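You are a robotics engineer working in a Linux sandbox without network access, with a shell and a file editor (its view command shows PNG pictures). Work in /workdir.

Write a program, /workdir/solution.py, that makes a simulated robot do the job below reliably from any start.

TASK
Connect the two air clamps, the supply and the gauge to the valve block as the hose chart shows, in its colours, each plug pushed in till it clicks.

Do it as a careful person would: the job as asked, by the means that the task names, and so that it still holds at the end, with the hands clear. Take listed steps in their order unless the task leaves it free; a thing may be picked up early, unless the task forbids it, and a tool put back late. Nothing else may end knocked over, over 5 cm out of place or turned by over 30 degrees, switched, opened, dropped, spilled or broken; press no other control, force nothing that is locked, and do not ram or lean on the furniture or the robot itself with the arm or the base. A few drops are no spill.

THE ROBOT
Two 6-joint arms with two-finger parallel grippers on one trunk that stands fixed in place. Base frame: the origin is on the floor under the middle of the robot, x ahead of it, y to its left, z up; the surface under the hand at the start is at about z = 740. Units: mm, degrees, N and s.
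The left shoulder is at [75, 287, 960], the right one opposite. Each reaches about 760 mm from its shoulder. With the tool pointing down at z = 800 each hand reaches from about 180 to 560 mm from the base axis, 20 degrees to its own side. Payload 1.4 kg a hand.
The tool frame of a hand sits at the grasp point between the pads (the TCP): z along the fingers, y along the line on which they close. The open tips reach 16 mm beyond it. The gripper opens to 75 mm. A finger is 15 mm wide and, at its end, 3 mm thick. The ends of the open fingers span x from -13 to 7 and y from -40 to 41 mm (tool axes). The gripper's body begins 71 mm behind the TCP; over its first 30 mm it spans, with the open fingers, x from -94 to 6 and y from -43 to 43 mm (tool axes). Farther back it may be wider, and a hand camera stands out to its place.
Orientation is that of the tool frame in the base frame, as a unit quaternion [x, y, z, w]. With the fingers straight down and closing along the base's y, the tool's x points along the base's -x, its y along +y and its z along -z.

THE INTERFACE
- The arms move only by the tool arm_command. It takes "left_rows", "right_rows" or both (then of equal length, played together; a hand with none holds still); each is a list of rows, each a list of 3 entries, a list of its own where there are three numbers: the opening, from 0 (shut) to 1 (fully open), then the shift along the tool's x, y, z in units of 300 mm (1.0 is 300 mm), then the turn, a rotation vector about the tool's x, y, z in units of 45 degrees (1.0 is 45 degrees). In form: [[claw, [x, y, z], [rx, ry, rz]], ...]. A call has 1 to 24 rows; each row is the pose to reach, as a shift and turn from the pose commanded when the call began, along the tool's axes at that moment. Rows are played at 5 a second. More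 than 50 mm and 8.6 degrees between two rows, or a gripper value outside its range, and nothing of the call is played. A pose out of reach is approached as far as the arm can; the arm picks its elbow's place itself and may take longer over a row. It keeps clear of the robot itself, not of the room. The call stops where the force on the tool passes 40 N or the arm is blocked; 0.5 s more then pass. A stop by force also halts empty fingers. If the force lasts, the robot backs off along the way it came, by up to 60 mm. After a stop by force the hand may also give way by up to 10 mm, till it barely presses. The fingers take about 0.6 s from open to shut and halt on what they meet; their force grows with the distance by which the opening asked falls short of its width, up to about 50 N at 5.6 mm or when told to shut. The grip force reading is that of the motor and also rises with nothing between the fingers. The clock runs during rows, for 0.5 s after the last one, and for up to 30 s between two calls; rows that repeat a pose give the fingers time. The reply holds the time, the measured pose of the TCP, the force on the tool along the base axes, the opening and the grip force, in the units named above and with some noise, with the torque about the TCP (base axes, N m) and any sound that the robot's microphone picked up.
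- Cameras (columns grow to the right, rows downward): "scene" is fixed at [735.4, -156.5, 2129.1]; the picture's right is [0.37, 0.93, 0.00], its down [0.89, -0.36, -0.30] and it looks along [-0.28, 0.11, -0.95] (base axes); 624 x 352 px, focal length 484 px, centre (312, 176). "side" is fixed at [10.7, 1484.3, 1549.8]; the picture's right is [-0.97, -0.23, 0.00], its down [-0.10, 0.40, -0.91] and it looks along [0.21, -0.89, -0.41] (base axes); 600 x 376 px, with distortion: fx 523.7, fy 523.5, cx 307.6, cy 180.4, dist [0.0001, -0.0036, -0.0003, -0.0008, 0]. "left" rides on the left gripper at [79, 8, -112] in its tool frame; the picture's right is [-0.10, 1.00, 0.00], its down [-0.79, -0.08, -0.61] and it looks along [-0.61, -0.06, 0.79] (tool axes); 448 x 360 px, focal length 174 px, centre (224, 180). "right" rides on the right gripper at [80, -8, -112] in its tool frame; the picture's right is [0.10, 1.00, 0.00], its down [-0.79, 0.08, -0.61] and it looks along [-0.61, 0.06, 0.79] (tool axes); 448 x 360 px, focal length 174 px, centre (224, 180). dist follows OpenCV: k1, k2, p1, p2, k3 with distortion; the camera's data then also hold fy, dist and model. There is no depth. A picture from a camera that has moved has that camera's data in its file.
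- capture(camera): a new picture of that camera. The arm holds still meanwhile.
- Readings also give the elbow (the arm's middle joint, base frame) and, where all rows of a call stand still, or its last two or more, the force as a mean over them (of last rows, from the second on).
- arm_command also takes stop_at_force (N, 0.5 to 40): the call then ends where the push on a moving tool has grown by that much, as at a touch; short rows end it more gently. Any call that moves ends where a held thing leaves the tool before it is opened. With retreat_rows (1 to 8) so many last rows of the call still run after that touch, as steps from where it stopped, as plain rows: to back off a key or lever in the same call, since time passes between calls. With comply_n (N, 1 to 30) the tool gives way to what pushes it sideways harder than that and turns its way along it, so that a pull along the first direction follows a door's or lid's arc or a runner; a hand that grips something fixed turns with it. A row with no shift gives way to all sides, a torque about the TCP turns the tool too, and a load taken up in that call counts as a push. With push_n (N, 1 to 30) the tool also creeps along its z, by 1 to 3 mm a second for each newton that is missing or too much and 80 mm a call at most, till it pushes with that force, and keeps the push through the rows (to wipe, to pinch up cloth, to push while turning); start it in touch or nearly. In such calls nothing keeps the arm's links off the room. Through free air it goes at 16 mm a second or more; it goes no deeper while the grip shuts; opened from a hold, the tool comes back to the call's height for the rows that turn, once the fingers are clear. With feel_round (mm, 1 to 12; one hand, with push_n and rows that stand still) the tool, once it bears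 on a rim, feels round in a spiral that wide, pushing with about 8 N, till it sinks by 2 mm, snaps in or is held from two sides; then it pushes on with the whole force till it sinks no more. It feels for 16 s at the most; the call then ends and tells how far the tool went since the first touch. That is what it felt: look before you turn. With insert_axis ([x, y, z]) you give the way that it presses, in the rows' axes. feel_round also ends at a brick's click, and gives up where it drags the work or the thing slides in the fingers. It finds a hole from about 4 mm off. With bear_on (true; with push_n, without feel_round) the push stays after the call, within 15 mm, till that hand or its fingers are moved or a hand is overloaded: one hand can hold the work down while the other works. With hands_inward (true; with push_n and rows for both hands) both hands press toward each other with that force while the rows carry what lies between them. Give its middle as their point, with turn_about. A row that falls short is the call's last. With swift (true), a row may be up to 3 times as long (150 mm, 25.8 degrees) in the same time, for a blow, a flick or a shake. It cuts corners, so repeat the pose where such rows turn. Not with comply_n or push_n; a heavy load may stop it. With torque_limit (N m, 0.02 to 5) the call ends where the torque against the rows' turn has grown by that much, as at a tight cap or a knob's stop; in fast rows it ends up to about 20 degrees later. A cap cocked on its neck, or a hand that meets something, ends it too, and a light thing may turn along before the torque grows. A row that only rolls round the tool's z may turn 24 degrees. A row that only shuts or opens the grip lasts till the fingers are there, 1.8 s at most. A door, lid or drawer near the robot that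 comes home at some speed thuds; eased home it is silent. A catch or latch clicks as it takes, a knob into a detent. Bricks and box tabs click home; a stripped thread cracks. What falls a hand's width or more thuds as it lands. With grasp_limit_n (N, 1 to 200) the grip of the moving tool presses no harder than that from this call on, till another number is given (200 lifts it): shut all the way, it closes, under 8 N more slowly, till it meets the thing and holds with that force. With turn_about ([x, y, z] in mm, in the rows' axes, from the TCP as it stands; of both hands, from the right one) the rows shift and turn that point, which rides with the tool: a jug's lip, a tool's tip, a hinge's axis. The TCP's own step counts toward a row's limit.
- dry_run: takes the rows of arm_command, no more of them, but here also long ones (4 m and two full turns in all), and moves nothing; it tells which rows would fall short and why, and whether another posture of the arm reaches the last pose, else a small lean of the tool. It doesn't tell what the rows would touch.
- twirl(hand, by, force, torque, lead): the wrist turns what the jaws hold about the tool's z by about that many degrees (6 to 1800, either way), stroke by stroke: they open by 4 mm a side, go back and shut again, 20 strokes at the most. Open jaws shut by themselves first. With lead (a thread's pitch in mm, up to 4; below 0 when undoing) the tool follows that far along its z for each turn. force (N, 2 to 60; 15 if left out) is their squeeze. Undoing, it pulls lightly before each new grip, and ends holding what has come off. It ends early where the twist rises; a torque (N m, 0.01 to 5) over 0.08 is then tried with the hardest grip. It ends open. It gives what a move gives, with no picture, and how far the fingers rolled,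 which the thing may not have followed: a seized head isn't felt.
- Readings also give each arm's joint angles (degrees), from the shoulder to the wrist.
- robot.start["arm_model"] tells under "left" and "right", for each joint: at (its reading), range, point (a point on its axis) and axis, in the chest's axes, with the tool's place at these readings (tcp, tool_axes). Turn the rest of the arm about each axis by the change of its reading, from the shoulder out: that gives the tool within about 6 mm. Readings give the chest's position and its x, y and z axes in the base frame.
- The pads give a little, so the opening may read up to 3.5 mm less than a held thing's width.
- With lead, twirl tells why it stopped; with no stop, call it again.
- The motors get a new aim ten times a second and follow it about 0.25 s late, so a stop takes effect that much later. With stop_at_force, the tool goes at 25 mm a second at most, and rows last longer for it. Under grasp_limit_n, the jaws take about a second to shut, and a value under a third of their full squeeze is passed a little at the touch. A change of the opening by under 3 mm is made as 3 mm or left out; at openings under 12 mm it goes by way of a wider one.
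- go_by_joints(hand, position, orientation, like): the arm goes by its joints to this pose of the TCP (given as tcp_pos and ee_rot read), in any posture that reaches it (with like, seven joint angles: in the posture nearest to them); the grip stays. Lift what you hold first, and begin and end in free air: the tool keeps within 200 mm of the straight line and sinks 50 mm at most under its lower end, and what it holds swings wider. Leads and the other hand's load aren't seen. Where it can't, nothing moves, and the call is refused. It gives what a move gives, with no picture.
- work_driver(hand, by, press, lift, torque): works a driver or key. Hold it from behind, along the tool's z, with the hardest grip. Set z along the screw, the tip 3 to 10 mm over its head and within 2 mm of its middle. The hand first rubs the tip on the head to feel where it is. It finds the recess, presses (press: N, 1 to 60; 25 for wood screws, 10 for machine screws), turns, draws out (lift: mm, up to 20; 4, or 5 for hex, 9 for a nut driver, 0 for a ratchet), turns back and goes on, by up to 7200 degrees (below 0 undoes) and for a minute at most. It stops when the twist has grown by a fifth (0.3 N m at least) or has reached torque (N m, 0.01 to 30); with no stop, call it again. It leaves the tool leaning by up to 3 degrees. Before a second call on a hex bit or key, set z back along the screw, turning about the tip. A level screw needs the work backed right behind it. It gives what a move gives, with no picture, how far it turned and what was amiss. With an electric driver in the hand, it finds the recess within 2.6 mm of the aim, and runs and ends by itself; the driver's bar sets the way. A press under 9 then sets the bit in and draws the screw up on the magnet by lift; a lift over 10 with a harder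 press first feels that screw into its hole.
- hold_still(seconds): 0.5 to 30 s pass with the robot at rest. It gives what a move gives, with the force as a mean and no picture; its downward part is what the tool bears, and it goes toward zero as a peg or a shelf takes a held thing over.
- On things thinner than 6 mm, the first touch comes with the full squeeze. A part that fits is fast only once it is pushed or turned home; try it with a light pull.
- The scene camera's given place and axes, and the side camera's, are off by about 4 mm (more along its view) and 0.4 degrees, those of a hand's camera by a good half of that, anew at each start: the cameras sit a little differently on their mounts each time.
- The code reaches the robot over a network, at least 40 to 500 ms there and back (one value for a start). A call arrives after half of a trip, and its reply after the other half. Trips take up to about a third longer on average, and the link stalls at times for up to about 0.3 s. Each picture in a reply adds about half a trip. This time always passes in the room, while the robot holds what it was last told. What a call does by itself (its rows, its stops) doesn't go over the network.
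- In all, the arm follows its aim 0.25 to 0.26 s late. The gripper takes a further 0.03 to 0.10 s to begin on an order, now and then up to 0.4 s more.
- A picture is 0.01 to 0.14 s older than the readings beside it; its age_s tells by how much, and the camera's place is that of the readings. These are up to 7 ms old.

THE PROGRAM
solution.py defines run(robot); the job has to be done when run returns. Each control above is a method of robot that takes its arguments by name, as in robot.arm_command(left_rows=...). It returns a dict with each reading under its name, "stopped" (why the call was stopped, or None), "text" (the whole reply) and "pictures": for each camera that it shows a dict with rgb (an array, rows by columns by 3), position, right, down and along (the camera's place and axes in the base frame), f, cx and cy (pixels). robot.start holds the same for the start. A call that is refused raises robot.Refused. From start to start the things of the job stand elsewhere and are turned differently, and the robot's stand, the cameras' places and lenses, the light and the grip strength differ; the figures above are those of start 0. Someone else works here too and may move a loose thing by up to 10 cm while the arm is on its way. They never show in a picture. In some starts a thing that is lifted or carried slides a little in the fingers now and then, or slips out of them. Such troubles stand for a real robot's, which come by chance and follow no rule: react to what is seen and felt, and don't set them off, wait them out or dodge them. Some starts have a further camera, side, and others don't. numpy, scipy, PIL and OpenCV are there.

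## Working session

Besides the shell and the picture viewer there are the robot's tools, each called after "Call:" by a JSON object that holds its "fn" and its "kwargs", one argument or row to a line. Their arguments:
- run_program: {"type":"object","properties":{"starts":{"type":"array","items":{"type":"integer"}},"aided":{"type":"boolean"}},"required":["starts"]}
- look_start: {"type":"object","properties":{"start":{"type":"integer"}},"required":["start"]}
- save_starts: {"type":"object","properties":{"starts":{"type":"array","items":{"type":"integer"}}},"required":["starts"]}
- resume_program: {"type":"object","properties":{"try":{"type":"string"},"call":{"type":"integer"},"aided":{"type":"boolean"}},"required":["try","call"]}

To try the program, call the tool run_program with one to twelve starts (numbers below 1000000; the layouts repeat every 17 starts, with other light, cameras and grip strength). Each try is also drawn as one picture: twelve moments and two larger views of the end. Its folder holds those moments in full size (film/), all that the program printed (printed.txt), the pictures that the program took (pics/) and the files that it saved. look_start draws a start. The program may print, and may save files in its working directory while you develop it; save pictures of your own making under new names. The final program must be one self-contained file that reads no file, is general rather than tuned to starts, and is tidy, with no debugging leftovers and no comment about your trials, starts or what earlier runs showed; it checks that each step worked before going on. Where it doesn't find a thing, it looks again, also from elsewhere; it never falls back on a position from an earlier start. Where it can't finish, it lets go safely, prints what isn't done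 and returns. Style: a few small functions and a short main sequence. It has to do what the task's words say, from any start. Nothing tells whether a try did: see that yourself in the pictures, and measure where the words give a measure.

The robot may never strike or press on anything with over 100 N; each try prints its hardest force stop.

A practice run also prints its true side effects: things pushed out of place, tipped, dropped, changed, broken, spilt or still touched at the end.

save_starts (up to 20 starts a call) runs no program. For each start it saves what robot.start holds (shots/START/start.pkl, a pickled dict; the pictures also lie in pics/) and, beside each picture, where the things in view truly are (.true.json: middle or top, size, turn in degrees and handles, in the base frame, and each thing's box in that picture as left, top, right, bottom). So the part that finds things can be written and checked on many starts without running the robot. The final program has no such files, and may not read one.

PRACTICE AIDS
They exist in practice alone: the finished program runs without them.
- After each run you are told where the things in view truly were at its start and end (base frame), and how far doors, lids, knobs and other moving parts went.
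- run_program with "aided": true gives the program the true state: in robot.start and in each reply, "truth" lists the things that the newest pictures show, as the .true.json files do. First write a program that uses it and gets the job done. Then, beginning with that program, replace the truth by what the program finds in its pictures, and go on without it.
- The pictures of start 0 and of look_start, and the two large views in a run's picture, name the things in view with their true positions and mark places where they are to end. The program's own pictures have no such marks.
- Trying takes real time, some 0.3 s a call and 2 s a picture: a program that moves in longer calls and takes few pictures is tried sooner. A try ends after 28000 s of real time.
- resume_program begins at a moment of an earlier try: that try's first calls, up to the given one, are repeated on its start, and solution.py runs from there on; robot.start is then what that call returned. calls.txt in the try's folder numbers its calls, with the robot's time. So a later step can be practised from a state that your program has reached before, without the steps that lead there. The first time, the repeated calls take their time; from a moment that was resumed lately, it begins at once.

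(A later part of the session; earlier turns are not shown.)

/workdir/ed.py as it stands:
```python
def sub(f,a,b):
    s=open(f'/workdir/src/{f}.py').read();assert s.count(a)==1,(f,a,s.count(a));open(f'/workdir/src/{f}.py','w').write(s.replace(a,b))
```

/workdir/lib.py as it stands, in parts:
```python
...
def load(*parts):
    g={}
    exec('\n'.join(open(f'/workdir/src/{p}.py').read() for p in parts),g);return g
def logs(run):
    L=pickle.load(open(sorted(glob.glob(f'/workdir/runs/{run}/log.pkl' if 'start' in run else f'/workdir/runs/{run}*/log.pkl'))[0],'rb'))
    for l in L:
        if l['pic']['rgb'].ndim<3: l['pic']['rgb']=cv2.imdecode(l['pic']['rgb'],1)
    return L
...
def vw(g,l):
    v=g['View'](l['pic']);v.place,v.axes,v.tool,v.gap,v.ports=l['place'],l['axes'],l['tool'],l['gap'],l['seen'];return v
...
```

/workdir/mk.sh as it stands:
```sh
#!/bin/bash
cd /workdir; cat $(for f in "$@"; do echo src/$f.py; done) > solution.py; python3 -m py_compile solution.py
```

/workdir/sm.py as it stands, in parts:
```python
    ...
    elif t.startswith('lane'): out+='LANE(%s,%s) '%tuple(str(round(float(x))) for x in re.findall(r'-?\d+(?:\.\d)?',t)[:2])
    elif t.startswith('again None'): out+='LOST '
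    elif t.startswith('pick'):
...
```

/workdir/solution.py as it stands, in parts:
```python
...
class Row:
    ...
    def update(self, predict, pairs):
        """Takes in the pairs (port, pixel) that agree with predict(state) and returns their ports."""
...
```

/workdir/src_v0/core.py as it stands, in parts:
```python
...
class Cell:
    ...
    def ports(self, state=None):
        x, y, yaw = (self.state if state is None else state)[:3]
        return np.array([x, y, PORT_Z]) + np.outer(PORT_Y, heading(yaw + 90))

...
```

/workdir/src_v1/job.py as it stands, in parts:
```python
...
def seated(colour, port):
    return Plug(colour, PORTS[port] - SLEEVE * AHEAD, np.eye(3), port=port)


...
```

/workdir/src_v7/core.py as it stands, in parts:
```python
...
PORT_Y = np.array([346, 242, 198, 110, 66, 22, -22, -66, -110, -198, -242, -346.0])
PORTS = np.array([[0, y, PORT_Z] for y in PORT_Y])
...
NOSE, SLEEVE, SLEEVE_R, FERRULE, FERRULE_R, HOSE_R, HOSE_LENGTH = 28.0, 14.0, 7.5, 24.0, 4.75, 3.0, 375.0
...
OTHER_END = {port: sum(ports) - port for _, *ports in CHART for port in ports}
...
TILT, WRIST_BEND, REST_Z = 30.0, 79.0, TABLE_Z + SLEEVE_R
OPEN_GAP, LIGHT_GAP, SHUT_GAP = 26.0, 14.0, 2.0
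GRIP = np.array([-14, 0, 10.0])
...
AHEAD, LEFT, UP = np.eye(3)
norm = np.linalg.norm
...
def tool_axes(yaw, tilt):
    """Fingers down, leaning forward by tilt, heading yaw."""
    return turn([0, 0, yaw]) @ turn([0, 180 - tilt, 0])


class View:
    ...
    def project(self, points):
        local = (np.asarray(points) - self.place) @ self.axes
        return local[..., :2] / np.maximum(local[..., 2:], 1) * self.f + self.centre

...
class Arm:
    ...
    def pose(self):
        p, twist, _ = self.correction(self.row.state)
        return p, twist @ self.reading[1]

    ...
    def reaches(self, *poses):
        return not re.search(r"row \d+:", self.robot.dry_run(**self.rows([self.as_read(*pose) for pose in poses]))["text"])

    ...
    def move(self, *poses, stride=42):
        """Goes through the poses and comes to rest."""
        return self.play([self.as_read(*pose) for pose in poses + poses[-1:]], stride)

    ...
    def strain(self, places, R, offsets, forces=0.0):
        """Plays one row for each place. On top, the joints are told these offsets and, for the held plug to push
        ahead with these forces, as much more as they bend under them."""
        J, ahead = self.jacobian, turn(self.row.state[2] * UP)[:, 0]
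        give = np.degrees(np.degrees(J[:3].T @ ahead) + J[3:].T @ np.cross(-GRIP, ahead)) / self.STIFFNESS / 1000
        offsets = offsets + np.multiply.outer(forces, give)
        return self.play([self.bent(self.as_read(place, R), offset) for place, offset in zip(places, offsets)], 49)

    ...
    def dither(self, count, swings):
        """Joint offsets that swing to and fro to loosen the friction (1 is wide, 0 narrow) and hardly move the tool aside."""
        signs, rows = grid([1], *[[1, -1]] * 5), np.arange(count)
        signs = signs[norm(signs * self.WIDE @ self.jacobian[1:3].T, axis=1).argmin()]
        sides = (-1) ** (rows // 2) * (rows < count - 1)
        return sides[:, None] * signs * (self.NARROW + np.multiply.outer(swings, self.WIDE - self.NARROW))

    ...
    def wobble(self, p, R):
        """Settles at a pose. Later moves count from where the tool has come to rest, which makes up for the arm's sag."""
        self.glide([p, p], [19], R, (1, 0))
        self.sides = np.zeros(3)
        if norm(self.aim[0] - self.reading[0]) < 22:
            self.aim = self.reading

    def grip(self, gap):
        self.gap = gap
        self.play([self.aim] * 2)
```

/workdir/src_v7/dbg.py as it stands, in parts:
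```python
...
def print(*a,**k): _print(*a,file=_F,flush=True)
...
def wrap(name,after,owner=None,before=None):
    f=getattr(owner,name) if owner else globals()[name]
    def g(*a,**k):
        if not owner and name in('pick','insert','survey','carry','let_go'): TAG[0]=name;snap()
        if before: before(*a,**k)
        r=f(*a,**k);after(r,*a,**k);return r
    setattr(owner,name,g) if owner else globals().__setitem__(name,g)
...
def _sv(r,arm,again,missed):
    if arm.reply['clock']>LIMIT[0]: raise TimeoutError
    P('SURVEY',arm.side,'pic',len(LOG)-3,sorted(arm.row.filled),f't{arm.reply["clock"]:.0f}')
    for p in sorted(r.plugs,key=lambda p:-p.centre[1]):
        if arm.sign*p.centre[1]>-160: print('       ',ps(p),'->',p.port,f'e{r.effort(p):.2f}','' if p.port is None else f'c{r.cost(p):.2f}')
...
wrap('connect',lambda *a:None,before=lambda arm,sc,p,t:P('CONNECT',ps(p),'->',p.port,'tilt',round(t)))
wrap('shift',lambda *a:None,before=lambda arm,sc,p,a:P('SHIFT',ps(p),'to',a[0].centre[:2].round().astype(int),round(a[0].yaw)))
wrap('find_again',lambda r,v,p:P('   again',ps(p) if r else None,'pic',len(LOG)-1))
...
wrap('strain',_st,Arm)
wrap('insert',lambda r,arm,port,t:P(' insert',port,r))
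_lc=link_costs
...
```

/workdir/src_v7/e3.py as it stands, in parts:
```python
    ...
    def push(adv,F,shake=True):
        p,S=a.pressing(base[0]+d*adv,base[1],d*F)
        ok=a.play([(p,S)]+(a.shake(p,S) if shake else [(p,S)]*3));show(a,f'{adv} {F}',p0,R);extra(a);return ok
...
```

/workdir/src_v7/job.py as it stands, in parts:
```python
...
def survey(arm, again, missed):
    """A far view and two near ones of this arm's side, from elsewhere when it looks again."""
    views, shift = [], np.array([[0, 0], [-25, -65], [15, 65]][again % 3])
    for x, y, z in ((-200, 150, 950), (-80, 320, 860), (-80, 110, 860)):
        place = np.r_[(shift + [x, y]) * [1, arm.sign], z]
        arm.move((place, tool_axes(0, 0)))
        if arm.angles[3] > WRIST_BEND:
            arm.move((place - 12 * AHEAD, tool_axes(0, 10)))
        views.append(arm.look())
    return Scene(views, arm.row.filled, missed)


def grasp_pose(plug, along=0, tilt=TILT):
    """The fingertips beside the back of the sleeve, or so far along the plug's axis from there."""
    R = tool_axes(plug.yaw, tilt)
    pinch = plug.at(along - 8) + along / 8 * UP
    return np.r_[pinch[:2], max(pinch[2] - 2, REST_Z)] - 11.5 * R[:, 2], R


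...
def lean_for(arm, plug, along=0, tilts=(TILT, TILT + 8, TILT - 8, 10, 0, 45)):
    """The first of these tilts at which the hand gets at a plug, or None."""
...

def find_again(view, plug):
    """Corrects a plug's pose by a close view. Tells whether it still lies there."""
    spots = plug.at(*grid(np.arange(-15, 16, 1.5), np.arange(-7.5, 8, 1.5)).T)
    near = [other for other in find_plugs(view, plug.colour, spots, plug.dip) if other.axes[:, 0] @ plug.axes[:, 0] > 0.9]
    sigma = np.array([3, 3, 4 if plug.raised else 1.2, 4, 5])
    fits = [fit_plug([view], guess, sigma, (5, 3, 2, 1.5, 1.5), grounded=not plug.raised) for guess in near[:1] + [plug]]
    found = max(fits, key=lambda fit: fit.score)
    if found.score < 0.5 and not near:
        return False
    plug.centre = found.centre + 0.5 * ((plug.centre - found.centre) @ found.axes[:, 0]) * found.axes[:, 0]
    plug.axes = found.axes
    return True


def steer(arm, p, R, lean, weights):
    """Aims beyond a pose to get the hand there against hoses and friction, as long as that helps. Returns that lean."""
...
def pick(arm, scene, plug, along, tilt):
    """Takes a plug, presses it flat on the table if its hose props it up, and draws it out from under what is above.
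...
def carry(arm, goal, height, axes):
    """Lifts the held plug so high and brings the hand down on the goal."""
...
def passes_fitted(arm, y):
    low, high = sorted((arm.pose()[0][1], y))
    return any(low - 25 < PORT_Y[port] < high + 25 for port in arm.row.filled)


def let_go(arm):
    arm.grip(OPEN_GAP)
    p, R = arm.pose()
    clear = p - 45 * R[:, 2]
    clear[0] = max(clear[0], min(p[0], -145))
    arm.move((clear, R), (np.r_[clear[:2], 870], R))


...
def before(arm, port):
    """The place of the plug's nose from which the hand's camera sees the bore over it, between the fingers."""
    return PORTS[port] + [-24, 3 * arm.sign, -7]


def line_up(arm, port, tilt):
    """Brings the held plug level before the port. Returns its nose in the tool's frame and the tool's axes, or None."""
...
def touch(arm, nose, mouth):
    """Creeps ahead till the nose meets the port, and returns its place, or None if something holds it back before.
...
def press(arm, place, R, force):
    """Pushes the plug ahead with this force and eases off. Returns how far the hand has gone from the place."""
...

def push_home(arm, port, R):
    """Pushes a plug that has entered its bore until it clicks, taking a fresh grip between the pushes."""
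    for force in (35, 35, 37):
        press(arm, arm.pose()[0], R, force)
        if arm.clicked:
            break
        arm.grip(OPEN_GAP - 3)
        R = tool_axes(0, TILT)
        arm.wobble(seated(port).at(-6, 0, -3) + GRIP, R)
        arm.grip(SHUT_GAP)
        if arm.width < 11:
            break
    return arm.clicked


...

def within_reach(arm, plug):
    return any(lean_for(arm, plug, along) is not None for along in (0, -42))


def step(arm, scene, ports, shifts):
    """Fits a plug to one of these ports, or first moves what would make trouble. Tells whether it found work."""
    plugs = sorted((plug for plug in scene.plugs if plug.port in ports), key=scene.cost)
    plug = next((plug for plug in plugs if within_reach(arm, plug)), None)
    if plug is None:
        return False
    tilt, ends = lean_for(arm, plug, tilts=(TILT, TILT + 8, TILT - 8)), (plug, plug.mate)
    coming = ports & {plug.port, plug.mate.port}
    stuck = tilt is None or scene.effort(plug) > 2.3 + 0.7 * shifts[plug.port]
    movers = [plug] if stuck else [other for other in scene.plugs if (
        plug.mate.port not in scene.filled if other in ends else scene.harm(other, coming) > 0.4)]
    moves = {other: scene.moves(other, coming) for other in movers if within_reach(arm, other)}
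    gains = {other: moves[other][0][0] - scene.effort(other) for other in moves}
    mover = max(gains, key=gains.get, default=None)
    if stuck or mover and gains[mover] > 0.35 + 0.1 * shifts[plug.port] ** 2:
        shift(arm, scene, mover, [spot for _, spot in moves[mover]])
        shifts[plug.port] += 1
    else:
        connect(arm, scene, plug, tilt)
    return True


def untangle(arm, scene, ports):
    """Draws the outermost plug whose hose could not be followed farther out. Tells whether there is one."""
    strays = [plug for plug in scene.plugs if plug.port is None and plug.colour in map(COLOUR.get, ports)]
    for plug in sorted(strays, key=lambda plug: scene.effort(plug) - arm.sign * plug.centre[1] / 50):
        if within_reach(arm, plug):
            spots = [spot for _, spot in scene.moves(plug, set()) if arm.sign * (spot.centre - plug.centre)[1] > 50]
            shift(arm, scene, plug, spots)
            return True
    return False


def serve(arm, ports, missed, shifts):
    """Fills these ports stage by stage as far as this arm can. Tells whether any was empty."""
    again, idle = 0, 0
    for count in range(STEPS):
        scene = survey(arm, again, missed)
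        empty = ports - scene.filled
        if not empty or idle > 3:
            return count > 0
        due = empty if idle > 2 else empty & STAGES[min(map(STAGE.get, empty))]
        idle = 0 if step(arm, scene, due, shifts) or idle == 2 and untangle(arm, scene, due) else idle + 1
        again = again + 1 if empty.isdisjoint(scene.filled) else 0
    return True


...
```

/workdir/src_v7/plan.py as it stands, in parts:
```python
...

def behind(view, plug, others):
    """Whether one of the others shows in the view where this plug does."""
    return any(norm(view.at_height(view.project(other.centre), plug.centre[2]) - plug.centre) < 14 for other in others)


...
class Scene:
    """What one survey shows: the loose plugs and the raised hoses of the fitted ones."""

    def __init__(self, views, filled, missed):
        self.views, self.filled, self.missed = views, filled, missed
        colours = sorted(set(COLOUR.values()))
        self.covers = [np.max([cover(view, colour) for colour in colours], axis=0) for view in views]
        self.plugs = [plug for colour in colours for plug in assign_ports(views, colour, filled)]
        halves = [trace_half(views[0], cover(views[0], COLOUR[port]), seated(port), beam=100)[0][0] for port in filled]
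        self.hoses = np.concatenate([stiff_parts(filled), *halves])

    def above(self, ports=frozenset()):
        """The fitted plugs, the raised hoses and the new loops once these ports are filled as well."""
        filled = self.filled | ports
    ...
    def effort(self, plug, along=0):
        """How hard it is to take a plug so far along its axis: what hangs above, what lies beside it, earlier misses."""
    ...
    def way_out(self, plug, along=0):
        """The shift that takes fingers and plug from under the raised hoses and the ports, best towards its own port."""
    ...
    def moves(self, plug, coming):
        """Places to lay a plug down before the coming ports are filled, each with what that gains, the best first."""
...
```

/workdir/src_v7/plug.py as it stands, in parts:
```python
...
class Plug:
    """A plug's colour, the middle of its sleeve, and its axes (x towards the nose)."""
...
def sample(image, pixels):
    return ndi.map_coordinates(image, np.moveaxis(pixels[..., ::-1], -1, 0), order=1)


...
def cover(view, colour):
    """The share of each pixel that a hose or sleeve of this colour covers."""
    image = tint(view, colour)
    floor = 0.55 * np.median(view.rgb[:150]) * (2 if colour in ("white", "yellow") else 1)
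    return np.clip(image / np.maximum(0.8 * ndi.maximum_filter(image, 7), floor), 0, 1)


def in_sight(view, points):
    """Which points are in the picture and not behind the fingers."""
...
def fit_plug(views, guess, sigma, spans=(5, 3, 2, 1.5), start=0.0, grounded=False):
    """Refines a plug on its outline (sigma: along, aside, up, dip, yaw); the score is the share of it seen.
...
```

```bash
cd /workdir
python3 - <<'E'
from ed import sub
sub('plan','''def behind(view, plug, others):''','''def in_bore(views, port):
    """The plug that the views show in this port's bore, or None."""
    guess = replace(seated(port), centre=seated(port).at(-4))
    near = [view for view in views if in_sight(view, guess.at([-25, 0, 12], 0, 4)).all()]
    shown = [sample(cover(view, guess.colour), view.project(guess.at([-6, 0, 6], 0, 4))).mean() for view in near]
    if min(shown, default=0) < 0.6 or any(port in view.ports for view in views):
        return None
    plug = fit_plug(sorted(near, key=lambda view: norm(view.place - guess.centre)), guess, np.array([5, 2, 2, 3, 3]))
    return replace(plug, port=port, mate=seated(OTHER_END[port])) if plug.score > 0.8 else None


def behind(view, plug, others):''')
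sub('plan','''    """What one survey shows: the loose plugs and the raised hoses of the fitted ones."""

    def __init__(self, views, filled, missed):
        self.views, self.filled, self.missed = views, filled, missed
        colours''','''    """What one survey shows: loose plugs, plugs lodged in a bore but not known to be home, and raised hoses."""

    def __init__(self, views, latched, missed):
        fitted = filter(None, (in_bore(views, port) for port in range(len(PORTS))))
        self.lodged = [plug for plug in fitted if plug.port not in latched or plug.centre[0] < -SLEEVE - 4]
        filled = latched | {plug.port for plug in self.lodged}
        self.views, self.filled, self.missed = views, filled, missed
        colours''')
sub('job','''    return Scene(views, arm.row.filled, missed)
''','''    scene = Scene(views, arm.row.filled, missed)
    arm.row.filled -= {plug.port for plug in scene.lodged}
    return scene
''')
sub('job','''def find_again(view, plug):''','''def port_tilts(arm, port):
    """The tool's tilts for pushing a plug into a port, the best first. A steeper one spares a stretched arm some way."""
    stretched = not arm.reaches((seated(port).at(50) + GRIP, tool_axes(0, TILT)))
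    return (TILT + 8, TILT) if stretched else (TILT, TILT + 8, TILT - 8)


def find_again(view, plug):''')
old=open('src/job.py').read()
a=old.index('def push_home(');b=old.index('def within_reach(')
new='''def holds(arm, R, force):
    """Pulls at the plug with this force and withdraws the hand. Tells whether the bore held it back."""
    start, rows = arm.pose()[0], np.arange(11)
    way, forces = np.outer(np.interp(rows, [5, 10], [0, 30]), AHEAD), np.interp(rows, [0, 3, 5, 8], [0, force, force, 0])
    through = arm.strain(start - way, R, arm.dither(len(rows), 0.6), -forces)
    return through and arm.width > 11 and arm.pose()[0][0] > start[0] - 14


def push_home(arm, port, R):
    """Pushes a plug that is in its bore until it clicks, with a fresh grip for each push. Tells whether it is latched."""
    for force in (35, 35, 37):
        press(arm, arm.pose()[0], R, force)
        if arm.clicked:
            return True
        arm.grip(OPEN_GAP - 3)
        R = tool_axes(0, port_tilts(arm, port)[0])
        arm.wobble(seated(port).at(-6, 0, -3) + GRIP, R)
        steer(arm, seated(port).at(-6) + GRIP, R, -3 * UP, [0, 0.6, 1])
        arm.grip(SHUT_GAP)
        if arm.width < 11:
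            return False
    return holds(arm, R, 12)


def insert(arm, port, tilt):
    """Feels for the bore with the held plug and pushes it home. Tells whether it is latched."""
    for aside, up in ((0, 0.8), (0, 2.3), (2.2, 1.5), (-2.2, 1.5), (0, 4), (0, -1.5)):
        lined = line_up(arm, port, tilt) if arm.width > 11 else None
        place = touch(arm, lined[0], PORTS[port] + [0, aside, up]) if lined else None
        if place is None:
            break
        (nose, R), arm.clicked = lined, False
        went = press(arm, place - R @ nose, R, 13)
        entered = 1.5 < went[0] < 13 and norm(went[1:]) < 6
        if arm.clicked or (entered or holds(arm, R, 1)) and push_home(arm, port, R):
            return True
    return False


def bring(arm, scene, plug, R):
    """Carries the held plug to the place before its port, over the hoses that are fitted."""
    waiting = Plug(plug.colour, before(arm, plug.port) - (NOSE + 11) * AHEAD + 4 * UP, np.eye(3))
    goal = waiting.centre + GRIP + scene.way_out(waiting)
    over = passes_fitted(arm, goal[1])
    if over and plug.mate.port not in scene.filled and plug.yaw * np.sign(plug.centre[1] - goal[1]) > 20:
        arm.move((arm.pose()[0] + 5 * UP, R))
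    carry(arm, goal, goal[2] + 42 * over, R)


def first_in_reach(arm, moves):
    return next((spot for _, spot in moves[:30] if lean_for(arm, spot, tilts=[TILT])), None)


def lay_down(arm, spot, along, tilt):
    goal, R = grasp_pose(spot, along, tilt)
    carry(arm, goal - 2 * UP, 832 if passes_fitted(arm, goal[1]) else goal[2] + 25, R)


def connect(arm, scene, plug, tilt):
    """Takes a plug to its port and pushes it home, or else lays it down nearby."""
    R, arm.clicked = tool_axes(0, tilt), False
    if pick(arm, scene, plug, 0, tilt):
        if plug not in scene.lodged:
            bring(arm, scene, plug, R)
        if plug in scene.lodged and push_home(arm, plug.port, R) or insert(arm, plug.port, tilt):
            arm.row.filled.add(plug.port)
        elif arm.width > 11:
            plug.centre = np.array([-80, PORT_Y[plug.port], REST_Z])
            arm.move((plug.centre + GRIP + 42 * UP, R), stride=15)
            lay_down(arm, first_in_reach(arm, scene.moves(plug, set())) or plug, 0, tilt)
    else:
        scene.missed.append(plug.at(0))
    let_go(arm)


def shift(arm, scene, plug, moves):
    """Makes the first of the moves that the arm reaches, taking the plug wherever it is easiest to get at."""
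    ways = sorted((0, -20, -42, -64), key=lambda along: scene.effort(plug, along) - along / 120)
    along, tilt = next(((along, tilt) for along in ways if (tilt := lean_for(arm, plug, along)) is not None), (0, None))
    spot = first_in_reach(arm, moves)
    if spot and tilt is not None and pick(arm, scene, plug, along, tilt):
        lay_down(arm, spot, along, tilt)
    else:
        scene.missed.append(plug.at(along))
    let_go(arm)


def reseat(arm, scene, ports):
    """Pushes home a plug that is lodged in one of these ports. Tells whether there is one."""
    plug = next((plug for plug in scene.lodged if plug.port in ports), None)
    if plug:
        connect(arm, scene, plug, port_tilts(arm, plug.port)[0])
    return plug is not None


'''
open('src/job.py','w').write(old[:a]+new+old[b:])
sub('job','lean_for(arm, plug, tilts=(TILT, TILT + 8, TILT - 8)), (plug','lean_for(arm, plug, tilts=port_tilts(arm, plug.port)), (plug')
sub('job','shift(arm, scene, mover, [spot for _, spot in moves[mover]])','shift(arm, scene, mover, moves[mover])')
sub('job','''            spots = [spot for _, spot in scene.moves(plug, set()) if arm.sign * (spot.centre - plug.centre)[1] > 50]
            shift(arm, scene, plug, spots)
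''','''            outwards = [move for move in scene.moves(plug, set()) if arm.sign * (move[1].centre - plug.centre)[1] > 50]
            shift(arm, scene, plug, outwards)
''')
sub('job','''        empty = ports - scene.filled
''','''        empty = ports - arm.row.filled
''')
sub('job','''        idle = 0 if step(arm, scene, due, shifts) or idle == 2 and untangle(arm, scene, due) else idle + 1
        again = again + 1 if empty.isdisjoint(scene.filled) else 0
''','''        busy = reseat(arm, scene, empty) or step(arm, scene, due, shifts) or idle == 2 and untangle(arm, scene, due)
        idle = 0 if busy else idle + 1
        again = again + 1 if empty.isdisjoint(arm.row.filled) else 0
''')
sub('dbg',"a[0].centre[:2].round().astype(int),round(a[0].yaw)))","a and a[0][1].centre[:2].round().astype(int),a and round(a[0][1].yaw)))")
sub('dbg',"    for p in sorted(r.plugs,key","    for p in r.lodged: P('LODGED',p.port,p.centre-seated(p.port).centre,p.score)\n    for p in sorted(r.plugs,key")
sub('dbg',"wrap('insert',","wrap('holds',lambda r,arm,R,f:P('   holds',f,r))\nwrap('lay_down',lambda r,arm,s,al,t:TAG[0]=='carry' and P('  laid',ps(s)))\nwrap('insert',")
E
grep -n "def strain" -A8 src/core.py
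```

```text
275:    def strain(self, places, R, offsets, forces=0.0):
276-        """Plays one row for each place. On top, the joints are told these offsets and, for the held plug to push
277-        ahead with these forces, as much more as they bend under them."""
278-        J, ahead = self.jacobian, turn(self.row.state[2] * UP)[:, 0]
279-        give = np.degrees(np.degrees(J[:3].T @ ahead) + J[3:].T @ np.cross(-GRIP, ahead)) / self.STIFFNESS / 1000
280-        offsets = offsets + np.multiply.outer(forces, give)
281-        return self.play([self.bent(self.as_read(place, R), offset) for place, offset in zip(places, offsets)], 49)
282-
283-    def creep(self, tip, goal):
```

```bash
cd /workdir && for d in runs/05[0-4]_*; do python3 sm.py $(basename $d) 2>/dev/null | grep -E "(35N:[^ ]+ [*oF40 ]*){3}|37N|-10N" | sed "s|^|$(basename $d) |" | cut -c1-250; done; for d in runs/05[34]_*; do python3 sm.py $(basename $d); done | grep -o "13N:[-0-9.]* [^ ]*" | sed 's/13N:[-0-9.]* //; s/:.*//' | sort | uniq -c
```

```text
051_start4 [554] R p97 t981 C blue [-73 -173] y-6 s0.87 -> 7 pick+ h h t(4.7,-0.1,-1.8) 13N:8.2 35N:16.2 35N:20.9 *37N:22.3 OK
053_start10 [378] R p68 t587 C blue [-99 -304] y-51 s0.92 -> 9 SLIP t(4.8,0.5,-1.5) 13N:8.6 35N:13.3 35N:22.2 *37N:21.6 OK
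053_start13 [202] L p39 t367 C red [-109 82] y-9 s0.90 -> 2 a(0,6) t(-1.2,0.6,-6.0) 13N:6.2 35N:9.0 35N:11.4 *37N:14.0 OK
053_start16 [25] R p8 t35 C red [-127 -105] y-21 s0.96 -> 10 t(1.4,-0.2,-1.4) 13N:4.6 35N:12.7 35N:8.2 *37N:10.7 OK
053_start16 [620] L p124 t1022 C red [-81 90] y-0 s0.67 -> 4 LANE(5,12) a(0,12) t(2.9,1.3,-4.4) 13N:10.9 35N:20.3 35N:17.0 37N:16.2 -10N:-20.7 h h t(7.1,-0.6,0.9) t(10.7,-1.4,-2.1) 13N:16.9 *35N:38.7 OKo
053_start3 [184] R p46 t246 C red [-36 -302] y-16 s0.90 -> 10 pick+ h h t(4.9,-0.3,-0.4) 13N:7.3 35N:12.8 35N:14.6 *37N:25.1 OK
053_start6 [969] R p208 t1323 C white [-61 -292] y-60 s0.91 -> 8 pick+ h h t(4.9,-1.0,-2.9) 13N:6.4 35N:10.6 -10N:-16.5 NOo
054_start24 [357] R p65 t705 C red [-89 -59] y42 s0.62 -> 6 t(6.7,1.4,-0.6) 13N:14.8 o35N:9.1 o35N:8.0 o37N:11.0 o-10N:12.5 h0 NOo
054_start24 [403] R p71 t806 C red [-95 -18] y54 s0.91 -> 6 t(5.8,0.7,-0.4) 13N:19.5 o-1N:10.8 h t(3.2,2.6,3.5) 13N:-5.0 -1N:-35.3 h t(4.1,1.5,-0.3) 13N:11.1 o35N:11.3 -10N:-28.9 NO
054_start28 [282] L p52 t426 C yellow [-50 325] y-21 s0.87 -> 3 t(4.3,1.0,-0.5) 13N:9.7 35N:12.2 35N:13.9 37N:12.7 -10N:-23.9 h t(5.9,0.3,-1.2) 13N:11.2 *35N:21.1 OK
    131 *35N
      2 *F40
     25 -1N
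     67 35N
      1 o-1N
      2 o35N
```

```bash
cd /workdir && python3 - <<'E'
import glob,re,numpy as np
np.set_printoptions(suppress=True,precision=1,linewidth=170)
R=[]
for f in sorted(glob.glob('runs/05[34]_*/dbg.txt')+glob.glob('runs/053_*/printed.txt')):
    T=open(f).read().split('\n')
    for i,l in enumerate(T[:-3]):
        if re.search(r'push 3[57]',l) and 'wob 19' in T[i+1]:
            v=[float(x) for x in re.findall(r'-?\d+\.\d',T[i+1])[:3]]
            nxt=' '.join(T[i+2:i+4]);res='snap' if 'snap' in T[i+2] else ('pull' if 'push -10' in nxt else 'none')
            R.append((v,res,f.split('/')[1]))
for res in('snap','none','pull'):
    V=np.array([v for v,r,_ in R if r==res]);print(res,len(V))
    if res=='snap': print(np.percentile(V,[0,5,50,95,100],axis=0))
    else:
        for v,r,f in R:
            if r==res: print('  ',v,f)
E
```

```text
snap 64
[[-1.2 -4.6 -6.4]
 [ 0.1 -3.3 -3.6]
 [ 2.8  0.3  0.2]
 [ 5.5  2.8  3.1]
 [ 6.6  5.5  4.3]]
none 10
   [4.0, 0.1, 1.8] 053_start10
   [5.8, 0.5, 0.9] 053_start13
   [-0.7, -0.3, -0.8] 053_start16
   [-1.1, -0.4, -5.0] 053_start16
   [0.8, -0.5, -0.9] 053_start16
   [2.1, -2.6, -2.6] 053_start3
   [1.5, 0.8, -2.3] 054_start24
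   [5.4, 0.9, 1.9] 054_start24
   [3.1, 0.8, 1.1] 054_start28
   [4.4, 1.2, 2.2] 054_start28
pull 5
   [3.4, -1.9, -1.2] 053_start16
   [2.0, -2.1, -5.8] 053_start6
   [5.7, 2.3, 7.8] 054_start24
   [3.9, 1.5, 9.9] 054_start24
   [3.3, 0.9, -0.0] 054_start28
```

```bash
cd /workdir && python3 - <<'E'
from ed import sub
sub('job',"        steer(arm, seated(port).at(-6) + GRIP, R, -3 * UP, [0, 0.6, 1])\n","")
E
cat > src/sab.py <<'E'

LIMIT[0]=2000
RNG=[None];DONE=set();_ph=push_home;_lu=line_up
def _dice(arm,kind,port,p):
    if RNG[0] is None: RNG[0]=np.random.default_rng(int(abs(arm.row.state[:3]).sum()*1000))
    if (kind,port) in DONE: return False
    DONE.add((kind,port));hit=RNG[0].random()<p
    if hit: P('SABOTAGE',kind,port)
    return hit
def push_home(arm,port,R):
    if _dice(arm,'lodge',port,0.13):
        let_go(arm);arm.grip(SHUT_GAP);return False
    r=_ph(arm,port,R)
    if r and _dice(arm,'deaf',port,0.05):
        let_go(arm);arm.grip(SHUT_GAP);arm.clicked=False;return False
    return r
def line_up(arm,port,tilt):
    r=_lu(arm,port,tilt)
    return None if _dice(arm,'lay',port,0.13) else r
E
python3 - <<'E'
s=open('/workdir/sm.py').read()
s=s.replace("    elif t.startswith('again None')","    elif t.startswith(('SABOTAGE','LODGED','holds','laid')): out+='<'+t[:44]+'> '\n    elif t.startswith('again None')")
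open('/workdir/sm.py','w').write(s)
E
./mk.sh core plug plan job dbg sab && python3 -m pyflakes solution.py 2>/dev/null | head; python3 t13.py 054_start24 78 91 129 && python3 - <<'E'
from lib import *
g=load('core','plug','plan');globals().update({k:g[k] for k in g if not k.startswith('__')})
import time
for run in ('054_start24','054_start19','054_start22','054_start25','054_start28','054_start31','053_start6','053_start16'):
    L=logs(run);t=time.time();n=0
    for k in [i for i in range(len(L)-2) if all(l.get('tag')=='survey' for l in L[i:i+3]) and L[i]['tool'][0][2]>920]:
        V=[vw(g,l) for l in L[k:k+3]];fill=set(L[k+2]['filled']);n+=1
        lod=[p for p in filter(None,(in_bore(V,port) for port in range(12))) if p.port not in fill or p.centre[0]<-SLEEVE-4]
        if lod: print(run,k,[(p.port,round(p.centre[0]+14,1),round(p.score,2)) for p in lod])
    print(run,n,time.time()-t)
E
```

```text
-- 78 [0, 1, 2, 3, 4, 5, 10] b(-81,-169,8)>7:0.2 b(-79,-298,-5)>9:1.9 w(-40,-358,-7)>8:0.0 w(-52,-452,-7)>11:3.6
-- 91 [0, 1, 2, 3, 4, 5, 10] b(-81,-169,8)>7:0.2 b(-79,-297,-5)>9:1.9 w(-40,-358,-8)>8:0.0 w(-51,-454,-7)>11:3.6
-- 129 [0, 1, 2, 3, 4, 5, 10] b(-106,-97,24)>7 b(-156,-121,11)>None
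054_start24 24 [(10, np.float64(-5.5), np.float64(0.95))]
054_start24 78 [(6, np.float64(-4.5), np.float64(0.95))]
054_start24 85 [(6, np.float64(-4.9), np.float64(0.95))]
054_start24 91 [(6, np.float64(-3.6), np.float64(0.96))]
054_start24 95 [(6, np.float64(-5.5), np.float64(0.95))]
054_start24 101 [(6, np.float64(-2.6), np.float64(0.93))]
054_start24 105 [(6, np.float64(-5.8), np.float64(0.97))]
054_start24 109 [(6, np.float64(-5.0), np.float64(0.95))]
054_start24 113 [(6, np.float64(-3.8), np.float64(0.96))]
054_start24 117 [(6, np.float64(-5.1), np.float64(0.94))]
054_start24 121 [(6, np.float64(-4.5), np.float64(0.95))]
054_start24 129 [(6, np.float64(-6.1), np.float64(0.96))]
054_start24 137 [(6, np.float64(-4.9), np.float64(0.96))]
054_start24 141 [(6, np.float64(-6.1), np.float64(0.97))]
054_start24 145 [(6, np.float64(-6.6), np.float64(0.96))]
054_start24 34 6.892339706420898
054_start19 18 3.791088342666626
054_start22 21 4.278923988342285
054_start25 17 3.809738874435425
054_start28 29 [(10, np.float64(-5.1), np.float64(1.0))]
054_start28 81 [(1, np.float64(-5.1), np.float64(0.96)), (2, np.float64(-5.2), np.float64(0.96))]
054_start28 86 [(1, np.float64(-4.5), np.float64(0.95)), (2, np.float64(-4.9), np.float64(0.93))]
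054_start28 20 4.1432130336761475
054_start31 22 4.599709987640381
053_start6 51 11.77475094795227
053_start16 33 5.652611255645752
```

```bash
cd /workdir && python3 - <<'E'
from ed import sub
sub('plan','''        fitted = filter(None, (in_bore(views, port) for port in range(len(PORTS))))
        self.lodged = [plug for plug in fitted if plug.port not in latched or plug.centre[0] < -SLEEVE - 4]
''','''        self.lodged = [plug for port in range(len(PORTS)) if port not in latched and (plug := in_bore(views, port))]
''')
sub('plan','plugs lodged in a bore but not known to be home','plugs lodged in a bore that have not clicked')
sub('job','''    scene = Scene(views, arm.row.filled, missed)
    arm.row.filled -= {plug.port for plug in scene.lodged}
    return scene
''','''    return Scene(views, arm.row.filled, missed)
''')
E
./mk.sh core plug plan job dbg sab
```

```text
(no output)
```

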